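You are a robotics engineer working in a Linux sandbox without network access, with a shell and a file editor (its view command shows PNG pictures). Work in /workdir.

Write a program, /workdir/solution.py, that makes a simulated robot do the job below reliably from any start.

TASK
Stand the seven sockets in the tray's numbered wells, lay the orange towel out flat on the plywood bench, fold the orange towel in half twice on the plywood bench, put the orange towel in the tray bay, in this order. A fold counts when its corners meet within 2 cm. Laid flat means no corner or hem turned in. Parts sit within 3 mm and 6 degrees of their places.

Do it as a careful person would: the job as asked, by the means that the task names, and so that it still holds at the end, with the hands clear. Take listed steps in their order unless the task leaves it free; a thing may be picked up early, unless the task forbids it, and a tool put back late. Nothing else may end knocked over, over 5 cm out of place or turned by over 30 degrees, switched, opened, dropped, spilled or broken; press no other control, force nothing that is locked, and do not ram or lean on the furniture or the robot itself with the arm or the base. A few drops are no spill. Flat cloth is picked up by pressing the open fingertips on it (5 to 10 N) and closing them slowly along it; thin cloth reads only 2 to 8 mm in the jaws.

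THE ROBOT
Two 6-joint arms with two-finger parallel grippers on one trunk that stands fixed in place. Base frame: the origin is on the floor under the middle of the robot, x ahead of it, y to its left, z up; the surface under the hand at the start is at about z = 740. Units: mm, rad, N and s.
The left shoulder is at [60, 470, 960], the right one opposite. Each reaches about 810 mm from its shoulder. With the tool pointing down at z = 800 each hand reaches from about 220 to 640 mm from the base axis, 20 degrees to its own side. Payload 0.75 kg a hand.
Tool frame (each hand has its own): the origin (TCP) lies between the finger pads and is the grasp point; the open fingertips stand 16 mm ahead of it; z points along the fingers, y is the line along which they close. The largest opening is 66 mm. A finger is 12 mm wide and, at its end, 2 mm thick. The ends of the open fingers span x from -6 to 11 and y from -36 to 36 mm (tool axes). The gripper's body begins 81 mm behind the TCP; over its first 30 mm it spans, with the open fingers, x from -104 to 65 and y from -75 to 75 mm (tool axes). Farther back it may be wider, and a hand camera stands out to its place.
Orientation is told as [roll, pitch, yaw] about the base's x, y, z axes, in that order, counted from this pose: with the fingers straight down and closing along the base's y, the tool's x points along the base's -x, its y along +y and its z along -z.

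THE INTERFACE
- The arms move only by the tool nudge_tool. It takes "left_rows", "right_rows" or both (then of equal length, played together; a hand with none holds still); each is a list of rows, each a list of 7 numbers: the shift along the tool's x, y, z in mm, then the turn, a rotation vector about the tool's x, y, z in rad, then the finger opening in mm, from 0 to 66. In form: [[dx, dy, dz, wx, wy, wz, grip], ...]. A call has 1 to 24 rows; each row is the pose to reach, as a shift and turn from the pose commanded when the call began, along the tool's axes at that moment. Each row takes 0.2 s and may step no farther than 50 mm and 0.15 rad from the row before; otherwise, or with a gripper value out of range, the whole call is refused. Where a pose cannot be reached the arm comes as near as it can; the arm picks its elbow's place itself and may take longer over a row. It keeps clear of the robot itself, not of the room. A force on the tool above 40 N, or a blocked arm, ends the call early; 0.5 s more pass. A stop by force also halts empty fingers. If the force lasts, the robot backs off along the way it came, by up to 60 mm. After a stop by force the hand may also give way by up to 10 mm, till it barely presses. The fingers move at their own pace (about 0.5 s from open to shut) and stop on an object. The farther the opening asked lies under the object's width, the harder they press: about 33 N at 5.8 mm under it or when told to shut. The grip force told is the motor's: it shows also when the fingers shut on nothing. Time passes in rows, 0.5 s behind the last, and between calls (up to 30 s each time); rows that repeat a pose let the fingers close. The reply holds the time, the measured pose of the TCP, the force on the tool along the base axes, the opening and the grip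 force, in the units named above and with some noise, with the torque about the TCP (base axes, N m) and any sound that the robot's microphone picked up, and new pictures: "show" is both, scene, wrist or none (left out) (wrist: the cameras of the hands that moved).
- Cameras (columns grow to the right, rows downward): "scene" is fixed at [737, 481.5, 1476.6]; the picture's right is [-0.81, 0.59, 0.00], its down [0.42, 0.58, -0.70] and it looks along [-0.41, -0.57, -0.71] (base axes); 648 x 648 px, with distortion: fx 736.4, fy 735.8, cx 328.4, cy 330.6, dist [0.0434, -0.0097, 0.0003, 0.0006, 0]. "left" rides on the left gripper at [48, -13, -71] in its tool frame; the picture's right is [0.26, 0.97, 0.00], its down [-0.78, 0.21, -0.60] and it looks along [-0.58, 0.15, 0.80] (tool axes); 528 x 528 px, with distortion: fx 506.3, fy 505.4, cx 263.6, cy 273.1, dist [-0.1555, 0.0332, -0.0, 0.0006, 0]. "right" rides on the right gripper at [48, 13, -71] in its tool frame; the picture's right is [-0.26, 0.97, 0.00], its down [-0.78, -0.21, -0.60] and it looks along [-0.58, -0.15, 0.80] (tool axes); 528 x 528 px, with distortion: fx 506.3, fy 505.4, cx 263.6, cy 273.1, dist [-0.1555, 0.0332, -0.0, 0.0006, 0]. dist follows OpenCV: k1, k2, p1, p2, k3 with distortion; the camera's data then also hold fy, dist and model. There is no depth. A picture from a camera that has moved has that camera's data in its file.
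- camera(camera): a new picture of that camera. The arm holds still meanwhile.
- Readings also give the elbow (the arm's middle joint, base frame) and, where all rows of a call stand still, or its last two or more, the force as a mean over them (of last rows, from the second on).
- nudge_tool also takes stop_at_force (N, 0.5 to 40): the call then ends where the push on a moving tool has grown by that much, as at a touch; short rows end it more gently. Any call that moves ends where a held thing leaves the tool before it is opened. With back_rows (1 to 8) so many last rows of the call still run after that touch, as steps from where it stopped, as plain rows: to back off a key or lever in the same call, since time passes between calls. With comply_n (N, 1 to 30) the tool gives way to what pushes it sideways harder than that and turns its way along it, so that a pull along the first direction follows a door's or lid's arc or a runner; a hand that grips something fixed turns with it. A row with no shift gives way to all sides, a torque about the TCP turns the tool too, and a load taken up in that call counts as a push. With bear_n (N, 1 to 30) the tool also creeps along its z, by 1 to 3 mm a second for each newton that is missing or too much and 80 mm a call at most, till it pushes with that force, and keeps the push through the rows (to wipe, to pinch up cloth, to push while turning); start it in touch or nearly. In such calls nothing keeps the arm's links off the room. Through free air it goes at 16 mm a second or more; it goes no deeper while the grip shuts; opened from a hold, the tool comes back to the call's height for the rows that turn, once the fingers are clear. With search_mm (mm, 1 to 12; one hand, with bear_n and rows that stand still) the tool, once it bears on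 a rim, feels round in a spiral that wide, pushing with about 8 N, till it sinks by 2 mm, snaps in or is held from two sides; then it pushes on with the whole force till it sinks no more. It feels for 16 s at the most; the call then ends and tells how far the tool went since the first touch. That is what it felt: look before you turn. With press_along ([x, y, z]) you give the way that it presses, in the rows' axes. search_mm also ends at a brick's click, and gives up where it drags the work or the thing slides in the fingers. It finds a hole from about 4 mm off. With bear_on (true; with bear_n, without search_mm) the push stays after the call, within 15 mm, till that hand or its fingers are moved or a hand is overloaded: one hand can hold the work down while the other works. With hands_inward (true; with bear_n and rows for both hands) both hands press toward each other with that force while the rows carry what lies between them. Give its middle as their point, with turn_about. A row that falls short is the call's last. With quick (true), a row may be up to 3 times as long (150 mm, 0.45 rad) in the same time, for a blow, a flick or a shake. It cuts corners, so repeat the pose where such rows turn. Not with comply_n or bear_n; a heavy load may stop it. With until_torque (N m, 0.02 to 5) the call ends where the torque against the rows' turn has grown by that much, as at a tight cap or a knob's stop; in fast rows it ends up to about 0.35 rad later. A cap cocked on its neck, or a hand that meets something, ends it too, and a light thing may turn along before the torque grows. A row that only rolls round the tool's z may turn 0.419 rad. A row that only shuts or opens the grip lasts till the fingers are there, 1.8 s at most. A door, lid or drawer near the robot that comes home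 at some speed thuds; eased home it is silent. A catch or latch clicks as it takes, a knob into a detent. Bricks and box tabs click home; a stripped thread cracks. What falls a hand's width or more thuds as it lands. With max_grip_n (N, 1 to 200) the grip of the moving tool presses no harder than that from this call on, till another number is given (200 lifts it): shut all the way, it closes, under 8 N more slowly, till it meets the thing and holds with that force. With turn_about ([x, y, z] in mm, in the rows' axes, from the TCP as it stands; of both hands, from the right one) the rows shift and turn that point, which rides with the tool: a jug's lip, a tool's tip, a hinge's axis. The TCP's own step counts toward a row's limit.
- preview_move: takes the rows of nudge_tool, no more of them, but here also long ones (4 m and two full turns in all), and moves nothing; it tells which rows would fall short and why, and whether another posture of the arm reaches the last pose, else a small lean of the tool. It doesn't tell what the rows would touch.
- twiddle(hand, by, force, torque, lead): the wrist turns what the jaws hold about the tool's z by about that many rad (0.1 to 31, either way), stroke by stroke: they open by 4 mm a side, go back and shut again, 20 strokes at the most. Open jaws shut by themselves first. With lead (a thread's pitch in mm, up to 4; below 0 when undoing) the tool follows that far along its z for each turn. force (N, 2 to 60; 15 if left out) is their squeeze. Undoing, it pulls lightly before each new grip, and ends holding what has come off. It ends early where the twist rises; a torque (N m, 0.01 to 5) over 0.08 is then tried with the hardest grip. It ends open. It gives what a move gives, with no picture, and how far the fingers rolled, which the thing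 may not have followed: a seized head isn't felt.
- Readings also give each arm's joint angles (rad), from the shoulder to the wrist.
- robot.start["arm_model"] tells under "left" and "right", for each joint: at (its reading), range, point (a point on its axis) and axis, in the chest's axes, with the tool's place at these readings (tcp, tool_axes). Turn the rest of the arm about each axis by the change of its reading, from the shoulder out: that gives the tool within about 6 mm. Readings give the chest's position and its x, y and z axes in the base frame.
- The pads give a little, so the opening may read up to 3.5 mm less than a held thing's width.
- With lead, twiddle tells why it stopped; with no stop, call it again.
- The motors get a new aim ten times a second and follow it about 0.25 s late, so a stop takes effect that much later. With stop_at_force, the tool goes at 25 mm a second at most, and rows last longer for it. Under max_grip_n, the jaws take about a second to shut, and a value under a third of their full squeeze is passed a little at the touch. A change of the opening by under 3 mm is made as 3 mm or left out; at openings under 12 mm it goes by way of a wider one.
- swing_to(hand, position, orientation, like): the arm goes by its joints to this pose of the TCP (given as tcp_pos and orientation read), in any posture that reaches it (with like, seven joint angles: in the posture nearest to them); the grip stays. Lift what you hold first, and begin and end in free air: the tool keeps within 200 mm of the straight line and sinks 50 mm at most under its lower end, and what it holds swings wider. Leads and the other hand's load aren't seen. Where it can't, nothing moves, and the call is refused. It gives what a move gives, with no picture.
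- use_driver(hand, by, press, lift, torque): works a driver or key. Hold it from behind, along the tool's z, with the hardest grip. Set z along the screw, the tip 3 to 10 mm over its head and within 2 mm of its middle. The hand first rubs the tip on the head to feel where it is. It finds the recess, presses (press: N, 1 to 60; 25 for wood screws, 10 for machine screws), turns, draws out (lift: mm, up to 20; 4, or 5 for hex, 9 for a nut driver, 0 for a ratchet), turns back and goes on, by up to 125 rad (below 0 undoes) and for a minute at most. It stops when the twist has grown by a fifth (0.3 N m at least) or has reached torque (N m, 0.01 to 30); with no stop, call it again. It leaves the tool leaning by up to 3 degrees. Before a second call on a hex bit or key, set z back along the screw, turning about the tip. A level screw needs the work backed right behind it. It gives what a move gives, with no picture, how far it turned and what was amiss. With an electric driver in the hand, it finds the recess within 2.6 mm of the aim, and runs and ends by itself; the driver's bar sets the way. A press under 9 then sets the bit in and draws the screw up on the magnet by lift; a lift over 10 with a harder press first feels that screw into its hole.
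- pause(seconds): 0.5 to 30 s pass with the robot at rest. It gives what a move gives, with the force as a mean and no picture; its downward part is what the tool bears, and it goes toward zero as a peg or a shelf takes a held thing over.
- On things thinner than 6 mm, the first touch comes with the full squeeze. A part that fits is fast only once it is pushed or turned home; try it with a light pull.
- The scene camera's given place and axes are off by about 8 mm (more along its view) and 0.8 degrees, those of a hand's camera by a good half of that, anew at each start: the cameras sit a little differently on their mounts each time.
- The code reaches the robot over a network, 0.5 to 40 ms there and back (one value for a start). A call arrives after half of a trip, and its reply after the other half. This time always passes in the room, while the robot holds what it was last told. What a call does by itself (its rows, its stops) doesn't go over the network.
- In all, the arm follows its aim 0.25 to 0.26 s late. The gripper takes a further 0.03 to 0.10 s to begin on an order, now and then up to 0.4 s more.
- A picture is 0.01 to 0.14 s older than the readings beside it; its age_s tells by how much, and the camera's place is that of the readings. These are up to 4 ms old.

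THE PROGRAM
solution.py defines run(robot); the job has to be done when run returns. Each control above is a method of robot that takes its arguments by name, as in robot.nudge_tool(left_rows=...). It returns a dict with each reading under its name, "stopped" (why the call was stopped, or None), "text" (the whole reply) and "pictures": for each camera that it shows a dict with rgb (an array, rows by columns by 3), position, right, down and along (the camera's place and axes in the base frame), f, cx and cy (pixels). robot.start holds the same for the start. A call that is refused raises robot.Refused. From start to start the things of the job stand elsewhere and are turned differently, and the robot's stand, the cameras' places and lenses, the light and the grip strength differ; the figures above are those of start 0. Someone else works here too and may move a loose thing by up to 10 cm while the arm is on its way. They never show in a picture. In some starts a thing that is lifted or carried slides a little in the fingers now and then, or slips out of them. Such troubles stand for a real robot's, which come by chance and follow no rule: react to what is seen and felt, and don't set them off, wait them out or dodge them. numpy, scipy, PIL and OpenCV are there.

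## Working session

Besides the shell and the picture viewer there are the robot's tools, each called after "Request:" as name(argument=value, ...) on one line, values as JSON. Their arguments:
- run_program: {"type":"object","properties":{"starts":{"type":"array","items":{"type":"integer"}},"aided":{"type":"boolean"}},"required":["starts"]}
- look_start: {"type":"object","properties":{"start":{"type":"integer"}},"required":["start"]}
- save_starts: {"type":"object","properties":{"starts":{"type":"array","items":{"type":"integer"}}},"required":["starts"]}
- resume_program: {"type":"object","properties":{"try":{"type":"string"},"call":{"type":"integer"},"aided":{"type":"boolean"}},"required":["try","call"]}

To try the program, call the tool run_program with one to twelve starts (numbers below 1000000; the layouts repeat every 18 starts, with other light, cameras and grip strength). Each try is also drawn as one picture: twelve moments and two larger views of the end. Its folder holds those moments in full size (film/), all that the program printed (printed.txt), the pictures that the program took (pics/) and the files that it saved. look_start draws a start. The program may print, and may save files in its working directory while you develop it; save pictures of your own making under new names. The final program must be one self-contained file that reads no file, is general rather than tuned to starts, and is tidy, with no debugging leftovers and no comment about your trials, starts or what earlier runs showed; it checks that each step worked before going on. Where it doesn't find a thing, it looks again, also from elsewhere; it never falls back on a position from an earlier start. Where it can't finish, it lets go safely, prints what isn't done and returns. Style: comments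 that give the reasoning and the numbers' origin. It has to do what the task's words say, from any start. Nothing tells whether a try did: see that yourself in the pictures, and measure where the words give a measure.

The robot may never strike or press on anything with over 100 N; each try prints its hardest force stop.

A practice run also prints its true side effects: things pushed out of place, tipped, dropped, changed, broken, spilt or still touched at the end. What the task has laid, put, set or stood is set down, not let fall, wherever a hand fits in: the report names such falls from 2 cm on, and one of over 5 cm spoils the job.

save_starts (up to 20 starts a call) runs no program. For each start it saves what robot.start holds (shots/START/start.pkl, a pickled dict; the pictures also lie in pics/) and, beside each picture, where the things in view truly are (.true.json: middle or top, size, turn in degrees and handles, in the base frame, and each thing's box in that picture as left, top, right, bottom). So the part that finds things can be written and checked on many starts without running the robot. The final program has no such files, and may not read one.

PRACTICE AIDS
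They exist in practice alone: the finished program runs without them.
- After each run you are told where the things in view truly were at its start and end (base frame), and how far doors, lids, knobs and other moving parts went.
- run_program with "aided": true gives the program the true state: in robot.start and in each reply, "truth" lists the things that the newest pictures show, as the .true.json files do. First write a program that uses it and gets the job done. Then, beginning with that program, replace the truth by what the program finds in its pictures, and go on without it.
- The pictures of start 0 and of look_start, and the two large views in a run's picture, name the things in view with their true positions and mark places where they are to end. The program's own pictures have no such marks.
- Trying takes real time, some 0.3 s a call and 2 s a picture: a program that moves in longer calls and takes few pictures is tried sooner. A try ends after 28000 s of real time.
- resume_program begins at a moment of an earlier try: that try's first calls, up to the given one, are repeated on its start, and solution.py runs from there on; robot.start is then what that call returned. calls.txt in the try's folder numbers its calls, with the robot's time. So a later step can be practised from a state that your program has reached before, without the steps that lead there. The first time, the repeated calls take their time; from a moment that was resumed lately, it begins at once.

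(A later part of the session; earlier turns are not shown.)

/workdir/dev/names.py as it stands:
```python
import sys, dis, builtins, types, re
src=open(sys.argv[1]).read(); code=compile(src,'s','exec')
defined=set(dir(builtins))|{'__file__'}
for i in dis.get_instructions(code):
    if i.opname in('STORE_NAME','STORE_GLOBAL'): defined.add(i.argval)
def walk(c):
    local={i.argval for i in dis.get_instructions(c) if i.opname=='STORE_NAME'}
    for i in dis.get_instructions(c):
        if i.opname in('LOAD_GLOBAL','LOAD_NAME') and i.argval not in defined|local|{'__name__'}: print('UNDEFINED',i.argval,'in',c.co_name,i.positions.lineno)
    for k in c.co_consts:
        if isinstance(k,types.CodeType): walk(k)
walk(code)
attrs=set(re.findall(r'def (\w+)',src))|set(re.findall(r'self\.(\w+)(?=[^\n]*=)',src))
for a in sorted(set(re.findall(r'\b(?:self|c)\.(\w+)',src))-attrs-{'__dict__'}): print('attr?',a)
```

```bash
cd /workdir; ls; wc -l src/*.py dev/*.py dev/*.sh; cat dev/mk.sh
```

```text
__pycache__
dev
log.txt
pics
runs
shots
solution.py
src
src_bak_1430
src_bak_1630
src_bak_1640
src_bak_1745
src_bak_1815
start0
   281 src/a_geometry.py
   250 src/b_arm.py
   204 src/c_tray.py
   140 src/d_cell.py
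   519 src/e_sockets.py
   550 src/f_towel.py
    93 dev/base0.py
    17 dev/bp.py
    13 dev/bp2.py
    13 dev/c1.py
    85 dev/c2.py
    21 dev/c3.py
    33 dev/c4.py
    27 dev/c5.py
    18 dev/c6.py
     8 dev/c7.py
    25 dev/e1.py
    17 dev/e2.py
    23 dev/e3.py
    35 dev/e4.py
    22 dev/e5.py
    13 dev/e6.py
    32 dev/e_seat.py
    11 dev/e_size.py
    22 dev/e_size2.py
    21 dev/e_spot.py
    11 dev/f1.py
    40 dev/f2.py
    11 dev/f3.py
    77 dev/harness.py
    25 dev/j1.py
    41 dev/lib.py
     7 dev/m1.py
    22 dev/m2.py
    14 dev/m3.py
    16 dev/m4.py
    14 dev/names.py
    18 dev/p1.py
    16 dev/plot.py
    15 dev/q.py
     8 dev/q10.py
    10 dev/q2.py
    17 dev/q3.py
    12 dev/q4.py
    14 dev/q5.py
     8 dev/q6.py
    16 dev/q7.py
    10 dev/q8.py
    13 dev/q9.py
    21 dev/s1.py
    18 dev/s2.py
    23 dev/s3.py
    13 dev/s4.py
    26 dev/sc.py
     3 dev/stack.py
    27 dev/t1.py
    12 dev/t10.py
    10 dev/t11.py
    28 dev/t12.py
    26 dev/t13.py
    13 dev/t14.py
    19 dev/t2.py
    27 dev/t3.py
     4 dev/t4.py
    13 dev/t5.py
    36 dev/t6.py
    27 dev/t7.py
     5 dev/t8.py
    15 dev/t9.py
    53 dev/tw.py
     9 dev/v1.py
    10 dev/v2.py
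     9 dev/v3.py
    40 dev/vis.py
    13 dev/z.py
    15 dev/zc.py
     5 dev/lg.sh
     2 dev/mk.sh
     2 dev/res.sh
     4 dev/sl.sh
     3 dev/sum.sh
     3 dev/tl.sh
     7 dev/two.sh
  3469 total
#!/bin/bash
cd /workdir; cat src/[a-y]_*.py dev/harness.py dev/tw.py dev/$1.py > solution.py; python3 dev/names.py solution.py; date
```

```bash
cd /workdir; cat src/f_towel.py
```

```text
# ======================================================================================
# The towel
# ======================================================================================

LONG, SHORT, THICK = 434.0, 290.0, 4.0      # the towel, measured in pictures
DIAGONAL = float(np.hypot(LONG, SHORT))
# Fingertips tend to slide over flat cloth. Set down on either side of a corner, this far from
# its point, they push its hems up instead.
INSET, STRADDLE = 21.0, 64.0
SPAN = 410.0        # between the hands when a long hem is just taut
# Where the left hand lays its corner, from the bench's edge and from the tray's side: this it
# reaches wherever the tray stands, clear of the tray and of the robot's stand.
NEAR, SIDE = 62.0, 44.0
HEM_INSET = 25.0    # from a corner to where a hand takes the hem for folding
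END_PINCH = {1: (0.1, 42.0), 2: (0.19, 42.0), 4: (0.34, 46.0)}      # by layers: the hand's roll and opening
ROUNDS = 24         # a job without mishap takes seven


class Tip:
    """A point of the towel's outline that may be a corner."""

    def __init__(self, point, inward, score):
        self.point, self.inward, self.score = point, inward, score

    @property
    def hold(self):
        return self.point + INSET * self.inward


class Shape:
    """The towel's outline on the bench, as points 1 mm apart, counter-clockwise."""

    def __init__(self, grid, mask):
        contour = max(cv2.findContours(mask.astype(np.uint8), cv2.RETR_EXTERNAL, cv2.CHAIN_APPROX_NONE)[0], key=len)
        ring = ndimage.gaussian_filter1d(grid.place(contour[:, 0, ::-1]), 1.2, axis=0, mode="wrap")
        self.area = cv2.contourArea(ring.astype(np.float32), True)
        ring, self.area = ring[::int(np.sign(self.area)) or 1], abs(self.area)
        run = np.r_[0, np.cumsum(np.linalg.norm(np.diff(ring, axis=0), axis=1))]
        steps = np.arange(run[-1])
        self.ring = np.c_[np.interp(steps, run, ring[:, 0]), np.interp(steps, run, ring[:, 1]), np.full(len(steps), BENCH)]
        self.middle = at(grid.place(np.argwhere(mask).mean(0)), BENCH)

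    def straight(self, index, way):
        """The outline leaving a point: a point on it, its direction and how far it runs straight."""
        line = None
        for length in (20, 26, 34, 44, 58, 75, 100):
            points = self.ring[(index + way * np.arange(4, length)) % len(self.ring)]
            mean = points.mean(0)
            along = np.linalg.svd(points - mean, full_matrices=False)[2][0]
            if line and np.abs(np.cross(points - mean, along)[:, 2]).max() > 1.3:
                break
            line = mean, along * np.sign(along @ (points[-1] - points[0])), length
        return line

    def tips(self):
        """The outline's points, scored by how like a corner they are.

        Two hems meet sharply, square or (where the corner is creased) narrower, and run on
        straight; where folds make a point, it is blunt or its sides bend.
        """
        back, ahead = (np.roll(self.ring, k, 0) - self.ring for k in (16, -16))
        bend = np.arctan2(np.cross(ahead, back)[:, 2], (ahead * back).sum(1)) % (2 * np.pi)
        found = []
        for index in np.flatnonzero((bend == ndimage.minimum_filter1d(bend, 25, mode="wrap")) & (bend < 2.3)):
            (p, a, run_a), (q, b, run_b) = self.straight(index, 1), self.straight(index, -1)
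            angle = np.arccos(np.clip(a @ b, -1, 1))
            meet = p + a * np.cross(q - p, b)[2] / (np.cross(a, b)[2] + 1e-9)
            blunt = norm(meet - self.ring[index]) * np.tan(angle / 2)
            square = np.exp(-((angle - np.pi / 2) / (0.22 if angle > np.pi / 2 else 0.75)) ** 2)
            score = square * np.sqrt(min(run_a, 60) * min(run_b, 60)) / 60 / (1 + (blunt / 4) ** 2)
            found.append(Tip(self.ring[index], unit(a + b), max(score, 0.02)))
            found[-1].features = (angle, blunt, run_a, run_b)  #DBG
        return sorted(found, key=lambda tip: -tip.score)

    def box(self):
        """Corners of the smallest rectangle round it: near left, near right, far right, far left."""
        corners = cv2.boxPoints(cv2.minAreaRect(self.ring[:, :2].astype(np.float32)))
        corners = np.c_[corners, np.full(4, BENCH)]
        return corners[np.argsort([(bearing(c - corners.mean(0)) - np.pi / 2) % (2 * np.pi) for c in corners])]

    def corners(self):
        """The outline's points that reach farthest into the corners of its box."""
        box = self.box()
        outward = [unit(unit(c - box[k - 1]) + unit(c - box[(k + 1) % 4])) for k, c in enumerate(box)]
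        return [Tip(self.ring[(self.ring @ out).argmax()], -out, 1.0) for out in outward]

    def fits(self, length, width, short, over, bent=22):
        """True if this is a rectangle with straight sides, none too short or too long by so much."""
        corners = np.array([tip.point for tip in self.corners()])
        sides = np.linalg.norm(corners - np.roll(corners, -1, 0), axis=1)
        sides = np.roll(sides, int(sides[0] < sides[1])) - [length, width, length, width]
        rim = np.linspace(corners, np.roll(corners, -1, 0), 16).reshape(-1, 1, 3)
        bow = np.linalg.norm(rim - self.ring, axis=2).min(1).max()
        dbg("fits", length, width, sides, bow, self.area / length / width) if abs(self.area / length / width - 1) < 0.2 else None  #DBG
        return -short < sides.min() and sides.max() < over and bow < bent and self.area > 0.95 * length * width


class TowelWork(Cell):
    """Spreads the towel, folds it and lays it in the bay."""

    def __init__(self, robot):
        super().__init__(robot)
        self.let_go_at = []     # where the hands last let go of the towel, and how sure that it was a corner
        self.shakes = 0         # how often in a row it was shaken out by a hem
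        self.random = np.random.default_rng(0)

    def spot(self, x, y, z=0.0):
        """A point of the free bench right of the tray: x from the bench's edge, y from the tray's side."""
        return self.tray.place(-250 + x, -TRAY_HALF[1] - y, z)

    def measure(self, point):
        """The inverse of spot."""
        x, y, z = self.tray.local(point)
        return np.array([x + 250, -TRAY_HALF[1] - y, z])

    def in_wells(self):
        return [Socket(size, self.tray.well(size) - WELL_DEPTH * UP) for size in SIZES]

    # ---- finding ----

    def scan(self, near=None):
        """Look down on the towel until its whole outline has been seen."""
        grid = Grid(self.spot(-90, 700), self.spot(560, -330), 1.0)
        points, cover = grid.points(BENCH + THICK), np.full(grid.shape, np.inf)
        searches = [self.spot(x, y) for x, y in ((170, 230), (330, 120), (330, 400), (100, 480), (200, -150))]
        target, mask, tried = searches.pop(0) if near is None else near, None, []
        for _ in range(8):
            arm = self.look_down(target, 450) or self.look_down(target, 330)
            tried.append(target)
            if arm:
                view = self.look(arm)
                orange, seen = view.resample(points, view.orange(self.tray))
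                cover = np.where(seen, np.minimum(cover, orange), cover)    # folds hide bench, never the reverse
            labels, count = ndimage.label(ndimage.binary_closing(np.isfinite(cover) & (cover > 0.3), iterations=3))
            sizes = np.bincount(labels.ravel())[1:]
            if not count or sizes.max() < 2000:
                if not searches:
                    break
                target = searches.pop(0)
                continue
            mask = ndimage.binary_fill_holes(labels == 1 + sizes.argmax())
            unseen = points[ndimage.binary_dilation(mask, iterations=3) & ~mask & np.isinf(cover)]
            if len(unseen) < 12:
                break
            # Aim a little beyond the unseen stretch that lies farthest from all aims so far.
            edge = unseen[np.min([np.linalg.norm(unseen - aim, axis=1) for aim in tried], 0).argmax()]
            target = unseen[np.linalg.norm(unseen - edge, axis=1) < 250].mean(0)
        if mask is None:
            raise Stuck("the towel is not to be seen")
        shape = Shape(grid, mask)
        dbg_scan(self, grid, mask, shape)  #DBG
        return shape

    # ---- handling ----

    def pinch_pose(self, arm, point, along, goal=None, turned=0.0, opening=STRADDLE):
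        """The best pose for a pinch whose ridge runs about along this direction, or None.

        The wrist must be left room to turn the cloth by an angle on its way to goal.
        """
        best, out = (np.inf, None), arm.outward(point)
        swing = 0.0 if goal is None else turned - wrap(arm.outward(goal) - out)
        for off in (0, -0.25, 0.25, -0.5, 0.5) if self.measure(point)[0] > 6 else ():
            towards = out + wrap(bearing(along) + off - out, np.pi)
            for yaw in (towards, towards + np.pi):
                spin = max(abs(wrap(yaw - out)), abs(wrap(yaw - out) + swing))
                pose = arm.holding_pose(point + THICK * UP, yaw, towards, most=0.7) if spin < 2.75 else None
                if pose and self.clearance((pose[0] + 3 * UP, pose[1]), opening, self.in_wells()) > 3:
                    cost = 2 * abs(off) + 0.2 * spin + norm(lean_and_yaw(pose[1])[0])
                    best = min(best, (cost, pose), key=lambda option: option[0])
        return best[1]

    def touch(self, arm, pose, opening, force):
        """Bring the fingertips just over the cloth. Returns the options that press them down on it."""
        self.park(*[other for other in self.arms if other is not arm and other.grip > 0])
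        self.travel(arm, (pose[0] + 45 * UP, pose[1]), grip=opening)
        miss = self.creep(arm, (pose[0] + 3 * UP, pose[1]), -UP, (20, 8, 0))
        dbg("touch miss", miss)  #DBG
        return dict(bear_n=force, press_along=[float(k) for k in arm.command[1].T @ -UP])

    def pinch(self, arm, pose, opening=STRADDLE, force=5.0, follow=np.zeros(3)):
        """Press the fingertips on the cloth and close them slowly. True if cloth is in the jaws.

        The hand moves by follow for each millimetre that a finger closes.
        """
        press = self.touch(arm, pose, opening, force)
        if force > 5:
            self.set_grip(arm, opening, 6, **press)
            dbg('pressed', arm.tip, 'outer z', arm.tip[2] - BENCH - arm.gap / 2 * abs(arm.pose[1][2, 1]), arm.force)  #DBG
        for _ in range(3):      # cloth that slides off a pad is taken for a loss, and halts the fingers
            grips = np.r_[[arm.gap] * 5, np.linspace(arm.gap - 4, 0, 12), 0, 0]
            (pos, axes), closed = arm.goal, (arm.gap - np.maximum(grips, 8)).clip(0) / 2
            if not self.play({arm: [(pos + k * follow, axes) for k in closed]}, {arm: grips}, **press):
                break
        dbg("pinch", arm.name, "tip", arm.tip, "lean", norm(lean_and_yaw(pose[1])[0]), "force", arm.force, "GAP", arm.gap)  #DBG
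        return arm.gap > 1.0

    def end_pose(self, arm, end, way, layers):
        """The pose with one fingertip on the bench before a folded end and the other on its layers.

        way points into the cloth. The hand is rolled by the layers' thickness. None if out of reach.
        """
        out, (roll, opening) = arm.outward(end), END_PINCH[layers]
        yaw = out + wrap(bearing(way) + np.pi / 2 - out, np.pi)
        for pitch in np.arange(0, 0.76 if layers == 1 else 0.31, 0.03):
            axes = turn(roll * np.cross(way, UP)) @ tool_axes(yaw, pitch)
            across = axes[:, 1] * np.sign(axes[:, 1] @ way)
            pos = end - 8 * way + opening / 2 * across - TIP * axes[:, 2] + 5.4 * abs(axes[2, 0]) * UP
            if arm.reaches(pos, axes) and self.clearance((pos + 3 * UP, axes), opening, self.in_wells()) > 3:
                return pos, axes
        return None

    def pinch_end(self, arm, pose, way, layers):
        """Push a folded end up against the finger that stays on it. True if all layers are in the jaws."""
        self.pinch(arm, pose, END_PINCH[layers][1], 10.0, way - abs(pose[1][2, 1]) * UP)
        return arm.gap > 2.0 * layers - (layers == 1)

    def sweep(self, routes, speed=150.0, **options):
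        """Lead the fingertips through lists of (point, yaw), the arms in step, at this many mm/s."""
        routes = {arm: [(arm.goal[0] + TIP * arm.goal[1][:, 2], lean_and_yaw(arm.goal[1])[1])] + list(route)
                  for arm, route in routes.items()}
        paths = {arm: [] for arm in routes}
        for leg in range(len(next(iter(routes.values()))) - 1):
            count = max(int(np.ceil(norm(route[leg + 1][0] - route[leg][0]) / (0.2 * speed) + 1e-6)) for route in routes.values())
            for arm, route in routes.items():
                (a, _), (b, _) = route[leg:leg + 2]
                yaw_a, yaw_b = (arm.outward(p) + wrap(yaw - arm.outward(p)) for p, yaw in route[leg:leg + 2])
                for k in np.arange(1, count + 1) / count:
                    paths[arm].append(self.carrying_pose(arm, a + k * (b - a), yaw_a + k * (yaw_b - yaw_a)))
        return self.play({arm: path + path[-1:] for arm, path in paths.items()}, **options)

    @staticmethod
    def carrying_pose(arm, tip, yaw):
        """The most upright pose for the fingertips at a point, or as near to it as they come."""
        out = arm.outward(tip)
        towards = out + np.pi * (norm((tip - arm.shoulder)[:2]) < 300)
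        for short in range(0, 400, 5):
            pose = arm.holding_pose(tip - short * heading(out), yaw, towards, most=1.7, slack=10)
            if pose:
                return pose
        raise Stuck(f"the {arm.name} hand does not reach {tip.round()}")

    def release(self, *arms, opening=30.0, follow=np.zeros(3)):
        """Open the fingers and raise the hands, which move by follow for each millimetre that a finger opens."""
        grips = np.linspace(8, opening, 4)
        self.play({arm: [(arm.goal[0] + (grip - 4) / 2 * follow, arm.goal[1]) for grip in grips] for arm in arms},
                  {arm: grips for arm in arms})
        self.play({arm: arm.glide(arm.goal, (arm.goal[0] + 70 * UP, arm.goal[1]), 20) for arm in arms})

    def give_up_hold(self):
        """After a miss or a slip: lower what still hangs in a hand onto the free bench, and let go."""
        for arm in self.arms:
            if arm.grip == 0 and arm.gap > 1.0 and arm.tip[2] > BENCH + 40:
                self.park(self.other(arm)) if self.other(arm).gap <= 1.0 else None
                yaw = lean_and_yaw(arm.goal[1])[1]
                self.sweep({arm: [(at(self.spot(230, 200), arm.tip[2]), yaw), (self.spot(80, 90, 40), yaw)]})
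        for arm in self.arms:
            if arm.grip < OPEN:
                self.release(arm)

    def trail_pose(self, tip):
        """The right hand's pinch for trail (or None), the line's two ends and the turn on the way."""
        start, end = self.spot(385, 425), self.spot(55, 15)
        turned = wrap(bearing(start - end) - bearing(tip.inward))
        return self.pinch_pose(self.right, tip.hold, tip.inward, end, turned), start, end, turned
< truncated lines 266-302 >
...far ahead as the left hand reaches leaves a way to drag the free hem straight.
        far = next(x for x in range(390, 150, -5)
                   if left.holding_pose(self.spot(x, SIDE, 260), yaws[left], left.outward(self.spot(x, SIDE)), most=1.7, slack=10))
        stages = (far, 320), (far, 270), (far - 25, 215), (NEAR + 40, 45), (NEAR, 10)
        if self.abreast(yaws, *[(x, z, span) for x, z in stages]):
            return self.give_up_hold()
        dbg_snap(self, "laid")  #DBG
        self.let_go_at = [(arm.tip, 1.0 if span > SPAN else tip.score) for arm, tip in zip(self.arms, tips)]
        self.release(left, right)

    # ---- spreading ----

    def pair_poses(self, a, b):
        """Each hand's pinch of two tips and its yaw for laying them down; None if out of reach."""
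        line, poses, yaws = bearing(b.point - a.point), {}, {}
        for arm, tip, inward in ((self.left, a, line), (self.right, b, line + np.pi)):
            # With the line between the hands along the bench's edge, the cloth leaves each hand half forward.
            turned = wrap(-np.pi / 2 - line) + wrap(inward + arm.side * np.pi / 4 - bearing(tip.inward))
            poses[arm] = self.pinch_pose(arm, tip.hold, tip.inward, self.spot(NEAR, 230 - 195 * arm.side), turned)
            if poses[arm] is None:
                return None
            yaws[arm] = lean_and_yaw(poses[arm][1])[1] + turned
        return poses, yaws

    def best_pair(self, tips):
        """The two tips that promise most, with their pinches; None if no pair is worth a try."""
        options = []
        for a in tips:
            for b in tips:
                span = norm(a.point - b.point)
                if span > SHORT + 10 and (a.point - b.point)[1] > 0.3 * span:
                    # A long hem is the aim. Only opposite corners lie farther apart; laid down
                    # from those, the towel shows all four.
                    if span > LONG + 20:
                        options.append((0.1 + 0.02 * (a.score + b.score) + 1e-4 * span, a, b))
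                    else:
                        options.append((np.interp(span, (SHORT + 10, LONG - 30), (0.4, 1)) * a.score * b.score, a, b))
        for worth, a, b in sorted(options, key=lambda option: -option[0]):
            plan = worth > 0.06 and self.pair_poses(a, b)
            if plan:
                dbg("PAIR", worth, a.point, b.point)  #DBG
                return ((a, b), *plan)
        return None

    def spread(self, shape):
        """Take the towel a step nearer to lying flat.

        Shaking it out once more mends a small flaw; a large one comes back until the towel is hung anew.
        """
        tips, corners, nearly = shape.tips(), shape.corners(), shape.area > 0.8 * LONG * SHORT
        if nearly and self.shakes < 3 and norm(corners[0].point - corners[1].point) > SHORT + 60:
            plan = self.pair_poses(*corners[:2])
            if plan and not shape.fits(LONG, SHORT, 16, 12):
                return self.shake_out(corners[:2], *plan)
            self.shakes += 0.5
            return self.slide(shape, self.spot(35, 24), 1)
        if not self.shakes:
            for point, score in self.let_go_at:     # a corner stays creased from the pinch
                for tip in sorted(tips, key=lambda tip: norm(tip.hold - point))[:1]:
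                    tip.score = max(tip.score, 0.9 * score) if norm(tip.hold - point) < 30 else tip.score
            pair = self.best_pair(tips)
            if pair:
                return self.shake_out(*pair)
        # Folded on a diagonal, the towel opens only by its upper layer's long hem. Hung from its far
        # right corner, it comes to lie so that the hands reach that hem.
        favoured = unit(self.spot(1, 1) - self.spot(0, 0)) * bool(self.shakes)
        self.shakes, tips = 0, [tip for tip in tips if self.trail_pose(tip)[0]]
        if not tips:
            return self.upset(shape)
        # Chance has a say, so that a pinch that fails is not tried for ever.
        return self.trail(max(tips, key=lambda tip: (0.15 + tip.score) * norm(tip.point - shape.middle) ** 2
                              * np.exp(2 * unit(tip.point - shape.middle) @ favoured) * self.random.uniform(0.6, 1)))

    def slide(self, shape, place, layers):
        """Press on the towel's leading side and draw it along, until its near left corner is at place."""
        a, b = (tip.point for tip in shape.corners()[:2])
        arm, way = self.right, place - norm(a - b) / 2 * heading(self.tray.yaw + np.pi / 2) - (a + b) / 2
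        lead = shape.ring[((shape.ring - shape.middle) @ way / np.linalg.norm(shape.ring - shape.middle, axis=1)).argmax()]
        points = np.linspace(lead - 35 * unit(way), shape.middle, 6) + 7 * (layers - 1) * UP
        poses = (self.pinch_pose(arm, point, point - arm.shoulder, opening=20.0) for point in points)
        pose = next((pose for pose in poses if pose), None)
        if pose is None:
            return self.upset(shape)
        press = self.touch(arm, pose, 20.0, 5.0)
        self.set_grip(arm, 20.0, 6, **press)
        self.play({arm: arm.glide(arm.goal, (arm.goal[0] + way, arm.goal[1]), 8)}, **press)
        self.shift(arm, 70 * UP, step=20)
        tell(self, 'slid')  #DBG

    def upset(self, shape):
        """Lift the towel by its top layer alone, so that any folds fall open, and lay it on the free bench."""
        inward = [unit(shape.middle - point) for point in shape.ring[::40]]
        places = [(shape.middle, heading(k * np.pi / 4)) for k in range(4)]
        places += [(point + 45 * way, way) for point, way in zip(shape.ring[::40], inward)]
        self.random.shuffle(places)
        self.shakes, self.let_go_at = 0, []
        for point, along in places:
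            for arm in self.arms[::-1]:
                # The layers' height is not known: the fingers feel their way down from above them.
                pose = self.pinch_pose(arm, at(point, BENCH + 30), along, opening=44.0)
                if pose and self.clearance((pose[0] - 18 * UP, pose[1]), 44.0, self.in_wells()) > 3:
                    if self.pinch(arm, pose, 44.0, 7.0):
                        self.sweep({arm: [(at(point, BENCH + 470), lean_and_yaw(pose[1])[1])]})
                    return self.give_up_hold()
        raise Stuck("the towel lies out of reach")

    # ---- folding ----

    def corner_in(self, view, guess, inward):
        """The square corner near guess, with hems along the tray's sides, that fits a picture best.

        The hems tell where it is even when its point is hidden.
        """
        signs = np.sign([inward @ heading(self.tray.yaw), inward @ heading(self.tray.yaw + np.pi / 2)])
        steps = np.arange(-50.0, 71)
        points = (guess + steps[:, None, None] * signs[0] * heading(self.tray.yaw)
                  + steps[:, None] * signs[1] * heading(self.tray.yaw + np.pi / 2))
        orange, seen = view.resample(points, view.orange(self.tray))
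        votes = np.where(orange > 0.3, 1.0, -1.0) * seen
        inside = votes[::-1, ::-1].cumsum(0).cumsum(1)[::-1, ::-1]
        return points[np.unravel_index((inside - 3 * (np.abs(steps[:, None]) + np.abs(steps))).argmax(), inside.shape)]

    def steer(self, goals, yaws):
        """Bring fingertips to points, allowing for the lag that their last move left.

        What two hands lag towards each other is the pull of the hem, and is left alone.
        """
        lags = {arm: arm.goal[0] - arm.pose[0] for arm in goals}
        sideways = np.mean([lag[1] for lag in lags.values()])
        return self.sweep({arm: [(goals[arm] + [lag[0], sideways, lag[2]], yaws[arm])] for arm, lag in lags.items()}, 80)

    def hem_poses(self, shape):
        """Each hand's pinch of the near hem, close to its corner; None if out of reach."""
        a, b = (tip.point for tip in shape.corners()[:2])
        poses = {}
        for arm, point in ((self.left, a + HEM_INSET * unit(b - a)), (self.right, b + HEM_INSET * unit(a - b))):
            point = shape.ring[np.linalg.norm(shape.ring - point, axis=1).argmin()]
            poses[arm] = self.measure(point)[0] > 14 and self.end_pose(arm, point, np.cross(UP, unit(b - a)), 1)
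        return poses if all(poses.values()) else None

    def fold_across(self, shape):
        """Halve the flat towel's width.

        The left hand does not reach the far hem. So the towel is hung from its near hem and laid
        down forwards, and the held half is drawn back over the other.
        """
        a, b = (tip.point for tip in shape.corners()[:2])
        poses, way = self.hem_poses(shape), np.cross(UP, unit(b - a))
        ahead, leftward = heading(self.tray.yaw), heading(self.tray.yaw + np.pi / 2)
        yaws = {arm: lean_and_yaw(poses[arm][1])[1] + self.tray.yaw - bearing(way) for arm in self.arms}
        if not all(self.pinch_end(arm, poses[arm], way, 1) for arm in self.arms):
            return self.give_up_hold()
        tell(self, 'f1 pinched')  #DBG
        span = LONG - 2 * HEM_INSET + 14    # the soft arms yield that much to keep the hem taut
        # Lowered behind the bench's edge and drawn over it, the free hem cannot tuck under.
        for stages in (((60, 150), (-25, 315)), ((-25, 215),), ((65, 200), (203, 175)), ((188, 120), (123, 100))):
            if self.abreast(yaws, *[(x, z, span) for x, z in stages], side=SIDE + 6):
                return self.give_up_hold()
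            self.wait(0.7)      # lets the swing die down
        tell(self, 'f1 drawn')  #DBG
        # The upper layer will have the shorter way round the second fold, so it is set off by half of that.
        lanes = {arm: self.measure(arm.tip)[1] - P['dy'] for arm in self.arms}
        corners = {arm: self.spot(40, lanes[arm] - 18 * arm.side, THICK) for arm in self.arms}
        for short, height in ((70, 46), (52, 30), (P['dx'], 17)):   # the hem stands 26 mm up between the fingers
            if self.steer({arm: self.spot(self.measure(corners[arm])[0] + short, lanes[arm], height) for arm in self.arms}, yaws):
                return self.give_up_hold()
            if short > 50:
                corners = {arm: self.corner_in(self.look(arm), corners[arm], ahead - arm.side * leftward) for arm in self.arms}
                dbg('corners', spots(self, np.array(list(corners.values()))))  #DBG
        tell(self, 'f1 over')  #DBG
        self.release(*self.arms, opening=44.0, follow=-ahead)
        tell(self, 'f1 released')  #DBG

    def fold_along(self, shape):
        """Lay the right end of the folded strip on its left end.

        It is carried low: hanging high from one point, its sides would curl into a tube.
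        """
        arm, (a, b, c, d) = self.right, (tip.point for tip in shape.corners())
        way = unit(a - b)
        across = np.cross(way, UP)
        pose = self.end_pose(arm, b + P['hold'] * unit(c - b), way, 2)
        if pose is None or not self.pinch_end(arm, pose, way, 2):
            return self.give_up_hold()
        tell(self, 'f2 pinched')  #DBG
        # The pinch gathers 6 mm of the end, and leaves its corners some 24 mm ahead of the fingers.
        hold, yaw = at(arm.tip, BENCH), lean_and_yaw(pose[1])[1]
        goal = a + ((hold - b) @ across - 11) * across - 40 * way
        dbg('f2 goal', spots(self, np.array([a, b, c, d, hold, goal])))  #DBG
        route = [(hold + 25 * way + 55 * UP, yaw), (hold + 55 * way + 70 * UP, yaw), (goal - 35 * way + 70 * UP, yaw)]
        if self.sweep({arm: route}) or any(self.steer({arm: goal - k * way + z * UP}, {arm: yaw}) for k, z in ((10, 40), (0, 18))):
            return self.give_up_hold()
        tell(self, 'f2 over')  #DBG
        self.release(arm)
        tell(self, 'f2 released')  #DBG

    def stow(self, shape):
        """Carry the folded towel into the bay by its open end, which keeps the layers together.

        Where the left hand does not reach that end, the right one takes it and turns it about.
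        """
        a, b, c, d = (tip.point for tip in shape.corners())
        way = unit(b + c - a - d)
        goals = {arm: self.tray.place(BAY_X, 82 * arm.side, TRAY_FLOOR) for arm in self.arms}
        plans = ((arm, self.end_pose(arm, a + part * (d - a), way, 4)) for part in (0.45, 0.4, 0.35, 0.3) for arm in self.arms
                 if arm.holding_pose(goals[arm], 0, arm.outward(goals[arm]), most=0.5))
        arm, pose = next((plan for plan in plans if plan[1]), (None, None))
        if pose is None:
            return self.slide(shape, self.spot(30, 38), 4)
        if not self.pinch_end(arm, pose, way, 4):
            return self.give_up_hold()
        tell(self, 'st pinched')  #DBG
        hold, yaw, trailing = at(arm.tip, BENCH), lean_and_yaw(pose[1])[1], heading(self.tray.yaw - arm.side * np.pi / 2)
        route = [(hold + 30 * way + 90 * UP, yaw), (hold + 60 * way + 275 * UP, yaw)]
        yaw += bearing(trailing) - bearing(way)
        route += [(goals[arm] + 172 * trailing + 265 * UP, yaw)]
        # The fold touches down near the bay's end, and the hand comes down on an arc round it.
        arc = [(goals[arm] + k * trailing + z * UP, yaw) for k, z in ((172, 205), (145, 180), (85, 160), (35, 115), (8, 55))]
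        if self.sweep({arm: route}) or self.sweep({arm: arc}, 100) or self.steer({arm: goals[arm] + 14 * UP}, {arm: yaw}):
            return self.give_up_hold()
        tell(self, 'st over')  #DBG
        self.release(arm, opening=40.0)
        tell(self, 'st released')  #DBG

    def handle_towel(self):
        """Spread, fold and stow the towel, going by its outline after each step.

        A step that missed is tried again; one that spoilt the folds sends the work back to spreading.
        """
        steps = (self.spread, self.fold_across, self.fold_along, self.stow)
        stage, repeats = 0, 0
        for _ in range(ROUNDS):
            shape = self.scan((self.spot(170, 230), self.spot(120, 240), self.spot(120, 140), self.tray.pos)[stage])
            in_bay = (np.abs(self.tray.local(shape.ring) - [BAY_X, 0, 0])[:, :2] < BAY_HALF + 4).all()
            packet = shape.fits(LONG / 2, SHORT / 2, *((45, 30) if in_bay else (25, 30)), 32)
            flat = shape.fits(LONG, SHORT, 16, 12) and self.hem_poses(shape)
            shown = (True, flat, shape.fits(LONG, SHORT / 2, 22, 22, 28), packet, packet and in_bay)
            before, stage = stage, max(k for k in (0, 1, stage, stage + 1) if shown[k])
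            repeats = repeats + 1 if stage == before > 0 else 0
            dbg("STAGE", before, stage, repeats)  #DBG
            closeups(self, shape, before, stage)  #DBG
            if stage == len(steps):
                return shape
            if (stage < before and shape.area < 0.6 * LONG * SHORT) or repeats > 2:
                stage = 0
                self.upset(shape)
            else:
                steps[stage](shape)
        raise Stuck("the towel is not " + ("laid flat", "folded", "folded twice", "in the bay")[stage])
```

```bash
cd /workdir; sed -n 262,305p src/f_towel.py; cat dev/harness.py dev/tw.py dev/t13.py dev/t14.py
```

```text
        """The right hand's pinch for trail (or None), the line's two ends and the turn on the way."""
        start, end = self.spot(385, 425), self.spot(55, 15)
        turned = wrap(bearing(start - end) - bearing(tip.inward))
        return self.pinch_pose(self.right, tip.hold, tip.inward, end, turned), start, end, turned

    def trail(self, tip):
        """Hang the towel from a tip and lay it out in a line that ends where the left hand reaches.

        What hangs lowest, and so trails last, is always a corner.
        """
        arm, (pose, start, end, turned) = self.right, self.trail_pose(tip)
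        if not self.pinch(arm, pose):
            return self.give_up_hold()
        yaw = lean_and_yaw(pose[1])[1]
        route = [(at(tip.hold, BENCH + 160), yaw), ((tip.hold + start) / 2 + 400 * UP, yaw + turned / 2), (start + 540 * UP, yaw + turned / 2)]
        route += [(start + k * (end - start) + z * UP, yaw + turned * (1 + k) / 2) for k, z in ((0, 490), (0.25, 400), (0.7, 170), (1, 10))]
        if self.sweep({arm: route}):
            return self.give_up_hold()
        self.let_go_at = [(arm.tip, tip.score)]
        self.release(arm)

    def abreast(self, yaws, *stages, side=SIDE):
        """Lead both hands through stages of (x, height, distance between them), side by side."""
        return self.sweep({arm: [(self.spot(x, side + span * (arm is self.right), z), yaws[arm]) for x, z, span in stages]
                           for arm in self.arms})

    def lift_by_two(self, poses):
        """Pinch with both hands and raise them a little. True if both hold the towel."""
        return (all(self.pinch(arm, poses[arm]) for arm in self.arms)
                and not self.sweep({arm: [(at(arm.tip, BENCH + 90), lean_and_yaw(arm.goal[1])[1])] for arm in self.arms})
                and min(arm.gap for arm in self.arms) > 1.0)

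    def shake_out(self, tips, poses, yaws):
        """Lift the towel by two tips, draw it taut between them and lay it down towards the robot."""
        left, right = self.arms
        if not self.lift_by_two(poses) or self.abreast(yaws, (200, 350, norm(left.tip - right.tip) - 15)):
            return self.give_up_hold()
        span = DIAGONAL - 2 * INSET if norm(tips[0].point - tips[1].point) > LONG + 20 else SPAN
        self.shakes = self.shakes + 1 if span == SPAN else 0
        dbg_snap(self, "hang")  #DBG
        # Touching down as far ahead as the left hand reaches leaves a way to drag the free hem straight.
        far = next(x for x in range(390, 150, -5)
                   if left.holding_pose(self.spot(x, SIDE, 260), yaws[left], left.outward(self.spot(x, SIDE)), most=1.7, slack=10))
        stages = (far, 320), (far, 270), (far - 25, 215), (NEAR + 40, 45), (NEAR, 10)
# ---- development only ----
import pickle, time, os, traceback, sys
np.set_printoptions(precision=1, suppress=True, linewidth=220)
LOG = open('log.txt', 'w'); PICS = []; DEV = {'calls': 0, 'tag': '', 'truth': {}, 't': 0, 'n': {}}
def dbg(*a):
    print(f"[{DEV['calls']} {DEV['t']:.0f}s]", *[f'{x:.2f}' if isinstance(x, float) else x for x in a], file=LOG, flush=True)
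def dbg_move(hands, plans, reply, options):
    for arm in plans:
        p, R = arm.pose; g, G = arm.goal
        dbg('   mv', arm.name[0], 'tip', arm.tip, 'goal-p', g - p, 'rot', np.degrees(turn_vector(G @ R.T)), 'F', arm.force, 'gap', arm.gap,
            reply['stopped'] or '', [l for l in reply['text'].split('\n') if not l.startswith(('left_', 'right_', 'chest', 't:')) and 'joints allow' not in l] or '')
def dbg_img(name, img):
    DEV['k'] = DEV.get('k', 0) + 1
    cv2.imwrite(f"dbg_{DEV['calls']:03d}_{name}.jpg", img[..., ::-1] if img.ndim == 3 else img)
class Spy:
    def __init__(s, robot): s.r = robot; s.start = robot.start; s.Refused = robot.Refused; s.note(robot.start)
    def note(s, res):
        DEV['t'] = res.get('t', DEV['t'])
        for t in res.get('truth', None) or []: DEV['truth'][t['name']] = t
    def __getattr__(s, name):
        def call(**kw):
            res = getattr(s.r, name)(**kw); DEV['calls'] += 1; s.note(res); return res
        return call
def spy_pictures():
    def wrap_(fn, kind):
        def inner(self, *a):
            v = fn(self, *a); DEV['tag'] = sys._getframe(1).f_code.co_name
            cam = a[0].name if a else 'scene'
            PICS.append(dict(call=DEV['calls'], cam=cam, tag=DEV['tag'], png=cv2.imencode('.png', v.rgb, [cv2.IMWRITE_PNG_COMPRESSION, 1])[1], pos=v.pos, axes=v.axes, focal=v.focal, centre=v.centre, dist=v.dist,
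                             free=np.packbits(v.free), truth=dict(DEV['truth']), poses={m.name: (*m.pose, m.gap) for m in self.arms}, tray=self.tray and (*self.tray.pos[:2], self.tray.yaw)))
            return v
        return inner
    Hands.look = wrap_(Hands.look, 'hand'); Hands.look_scene = wrap_(Hands.look_scene, 'scene')
spy_pictures()
def freeze(o):
    if isinstance(o, (Arm, Tray)): return {'__cls__': type(o).__name__, **o.__dict__}
    return o
def thaw(o):
    if isinstance(o, dict) and '__cls__' in o:
        x = object.__new__(globals()[o['__cls__']]); x.__dict__.update({k: v for k, v in o.items() if k != '__cls__'}); return x
    return o
def checkpoint(cell, name):
    st = {k: freeze(v) for k, v in cell.__dict__.items() if k not in ('robot', 'arms') and isinstance(freeze(v), (dict, tuple, list, set, float, int, np.ndarray, type(None))) and k not in ('loose',)}
    try: pickle.dump((DEV['calls'], st, DEV['truth']), open(f'ck_{name}.pkl', 'wb'))
    except Exception as e: dbg('checkpoint failed', e)
    dbg('CHECKPOINT', name, DEV['calls'])
def restore(robot, cls, base=None, call=0):
    import glob
    best, dist = None, 10
    for f in sorted(glob.glob('/workdir/runs/*/ck_*.pkl'), key=os.path.getmtime):
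        n, st, tr = pickle.load(open(f, 'rb'))
        if 'left_tcp_pos' not in robot.start: continue
        d = max(np.abs(st[h]['read'][0] - robot.start[h + '_tcp_pos']).max() for h in ('left', 'right'))
        if d <= dist + 0.01: best, dist = (f, n, st, tr), d
    dbg('match', dist, robot.start.get('t'), robot.start.get('left_tcp_pos'), robot.start.get('right_tcp_pos'))
    if base: best = (base, call, *pickle.load(open(glob.glob(f'/workdir/runs/{base}*/ck_*.pkl')[0], 'rb'))[1:])
    f, n, st, tr = best
    cell = object.__new__(cls); cell.__dict__.update({k: thaw(v) for k, v in st.items()}); cell.robot = robot; cell.arms = (cell.left, cell.right)
    if base:
        for arm in cell.arms: arm.note(robot.start); arm.command = arm.read; arm.grip = 0.0 if arm.gap < 20 else arm.gap
    cell.let_go_at = []
    DEV['calls'] = n; DEV['truth'] = {**tr, **DEV['truth']}; dbg('restored', f)
    return cell
def true_of(cell, name):
    t = DEV['truth'][name]; return t
def shift_of(cell): return at(cell.tray.pos - DEV['truth']['call-out tray']['centre'], 0)
WORDS = dict(zip(SIZES, 'eleven thirteen fifteen seventeen nineteen twenty-two twenty-four'.split()))
def run(robot):
    t0 = time.time()
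    try: experiment(Spy(robot))
    except Exception: print(traceback.format_exc()[-1200:]); dbg(traceback.format_exc())
    finally:
        pickle.dump(PICS, open('views.pkl', 'wb')); dbg('real time', time.time() - t0)
def mine(cell, p):
    """truth frame -> my frame"""
    T = DEV['truth']['call-out tray']['centre']; return cell.tray.place(p[0] - T[0], p[1] - T[1], p[2] - BENCH)
def sock(size): return DEV['truth'][WORDS[size] + ' millimetre socket']
def towel(c):
    t = DEV['truth']['orange towel']; return np.array([mine(c, p) for p in t['own_corners']]), t
def snap(c, note='', *arms):
    c.look_scene()
    for a in arms: c.look(a)
    P, t = towel(c); dbg('TOWEL', note, P.round().tolist(), 'open', t.get('lies_open'), 'top', t.get('top_z'), 'sides', np.linalg.norm(P - np.roll(P, -1, 0), axis=1), [a.gap for a in c.arms]); return P
def over(c, arm, target, h=420):
    pose = c.overhead(arm, target, h)
    if pose: c.travel(arm, pose, grip=OPEN); return c.look(arm)
def yaw_of(arm): return lean_and_yaw(arm.goal[1])[1]
SCANS = []
def dbg_snap(c, note):
    if DEV['truth']: snap(c, note)
def dbg_scan(c, grid, mask, shape):
    P = None
    if 'orange towel' in DEV['truth']:
        P, t = towel(c); dbg('SCAN area', round(shape.area / LONG / SHORT, 3), 'open', t.get('lies_open'), 'top', t.get('top_z'), P.round().tolist(), np.linalg.norm(P - np.roll(P, -1, 0), axis=1))
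    else: dbg('SCAN area', round(shape.area / LONG / SHORT, 3))
    for tip in shape.tips()[:6]:
        d = np.linalg.norm((P - tip.point)[:, :2], axis=1) if P is not None else np.zeros(1)
        dbg('      tip', tip.point[:2], float(tip.score), np.array(tip.features) * [57.3, 1, 1, 1], f'c{d.argmin()} {d.min():.0f}')
    SCANS.append(dict(call=DEV['calls'], low=grid.low, mask=np.packbits(mask), shape=mask.shape, truth=P)); pickle.dump(SCANS, open('scans.pkl', 'wb'))
def spots(c, P): q = c.tray.local(P); return np.c_[q[:, 0] + 250, -TRAY_HALF[1] - q[:, 1], q[:, 2]].round().astype(int).tolist()
def tell(c, note):
    c.look_scene(); P, t = towel(c); dbg('TOWEL', note, spots(c, P), 'open', t.get('lies_open'), 'top', t.get('top_z'), 'tips', spots(c, np.array([a.tip for a in c.arms])), [a.gap for a in c.arms]); return P
def pull(c, arm, point, inward, target, inset=INSET, lift=18, look=False):
    hold = at(point, BENCH) + inset * inward; pose = c.pinch_pose(arm, hold, inward)[1]
    if pose is None: dbg('no pose'); return
    ok = c.pinch(arm, pose); y = yaw_of(arm)
    if look: c.look(arm)
    goal = at(target, BENCH) + inset * inward
    s = c.sweep({arm: [(hold + lift * UP, y), (goal + lift * UP, y), (goal + 6 * UP, y)]}, speed=100)
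    if look: c.look(arm)
    c.release(arm); dbg('pulled', ok, s)
class Job(SocketWork, TowelWork): pass
def report_sockets(c):
    c.look_scene()
    T = DEV['truth']['call-out tray']; tr = Tray(*T['centre'][:2], np.radians(T['yaw'] + 90))
    out = []
    for z in SIZES:
        t = sock(z); e = np.array(t['centre']) - (tr.well(z) + (HEIGHT[z] / 2 - WELL_DEPTH) * UP)
        out.append(f"{z}:{norm(e):.1f}/{t.get('tilt')}")
    dbg('SOCKETS', ' '.join(out), T['centre'], T['yaw'])
def next_params():
    import json
    q = json.load(open('/workdir/dev/queue.json')); P = q.pop(0) if len(q) > 1 else q[0]
    try: json.dump(q, open('/workdir/dev/queue.json', 'w'))
    except Exception as e: dbg('queue not writable', e)
    dbg('PARAMS', P); return P
def true_corners(c):
    P, _ = towel(c); m = P.mean(0)
    P = P[np.argsort([(bearing(p - m) - np.pi / 2) % (2 * np.pi) for p in P])]
    return [Tip(at(p, BENCH), unit(at(unit(P[k - 1] - p) + unit(P[(k + 1) % 4] - p), 0)), 1.0) for k, p in enumerate(P)]
P = {'dx': 26, 'dy': 4}; CAP = 1050
def closeups(c, shape, before, stage):
    if before == 0:
        if stage == 1: tell(c, 'flat')
    elif shape.area < 0.6 * LONG * SHORT and before in (1, 2, 3):
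        T, _ = towel(c); tips = shape.corners(); tell(c, f'RESULT{before}')
        near = [min(tips, key=lambda t: norm(t.point - p)) for p in T]
        for tip in {id(t): t for t in near}.values() if len({id(t) for t in near}) <= 2 else ():
            for sight in ([-UP] if before == 1 else [-UP, unit(tip.inward - 1.2 * UP)]):
                arm = c.look_down(tip.point + 25 * tip.inward + 15 * UP, 240, sight)
                if arm: c.look(arm)
        if stage == before + 1: checkpoint(c, f's{stage}_{DEV["calls"]}')
    if DEV['t'] > CAP and stage in (0, 1): raise Stuck('time')
def experiment(robot):
    c = Job(robot); c.calibrate(); k = int(abs(robot.start['left_tcp_pos'][0]) * 10)
    try: c.stand_sockets()
    except Stuck as e: dbg('STUCK', e)
    c.park(*c.arms); checkpoint(c, 'sockets'); c.look_scene(); report_sockets(c)
    try:
        while True:
            k += 1; P['hold'] = (50, 62)[k % 2]; dbg('PARAMS', P)
            shape = c.handle_towel(); dbg('DONE')
            if DEV['t'] > CAP - 200: break
            c.upset(shape)
    except Stuck as e: dbg('STUCK', e)
    c.give_up_hold(); c.review_wells(); c.park(*c.arms); tell(c, 'END'); report_sockets(c)
P = {'hold': 60, 'in': 25, 'taut': 14, 'dx': 26, 'dz': 13, 'dy': 3}
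def closeups(c, shape, before, stage): pass
def experiment(robot):
    c = restore(robot, Job); c.loose = []; c.mirages = []; c.shakes = 0; c.random = np.random.default_rng(0)
    shape = c.scan(c.spot(170, 230)); tell(c, 'flat')
    if not c.hem_poses(shape):
        c.slide(shape); shape = c.scan(c.spot(170, 230)); tell(c, 'slid')
    c.fold_across_b(shape)
    shape = c.scan(c.spot(120, 240)); tell(c, 'RESULT1')
    c.fold_along(shape)
    shape = c.scan(c.spot(120, 140)); tell(c, 'RESULT2')
    c.stow(shape)
    shape = c.scan(c.tray.pos); tell(c, 'RESULT3')
```

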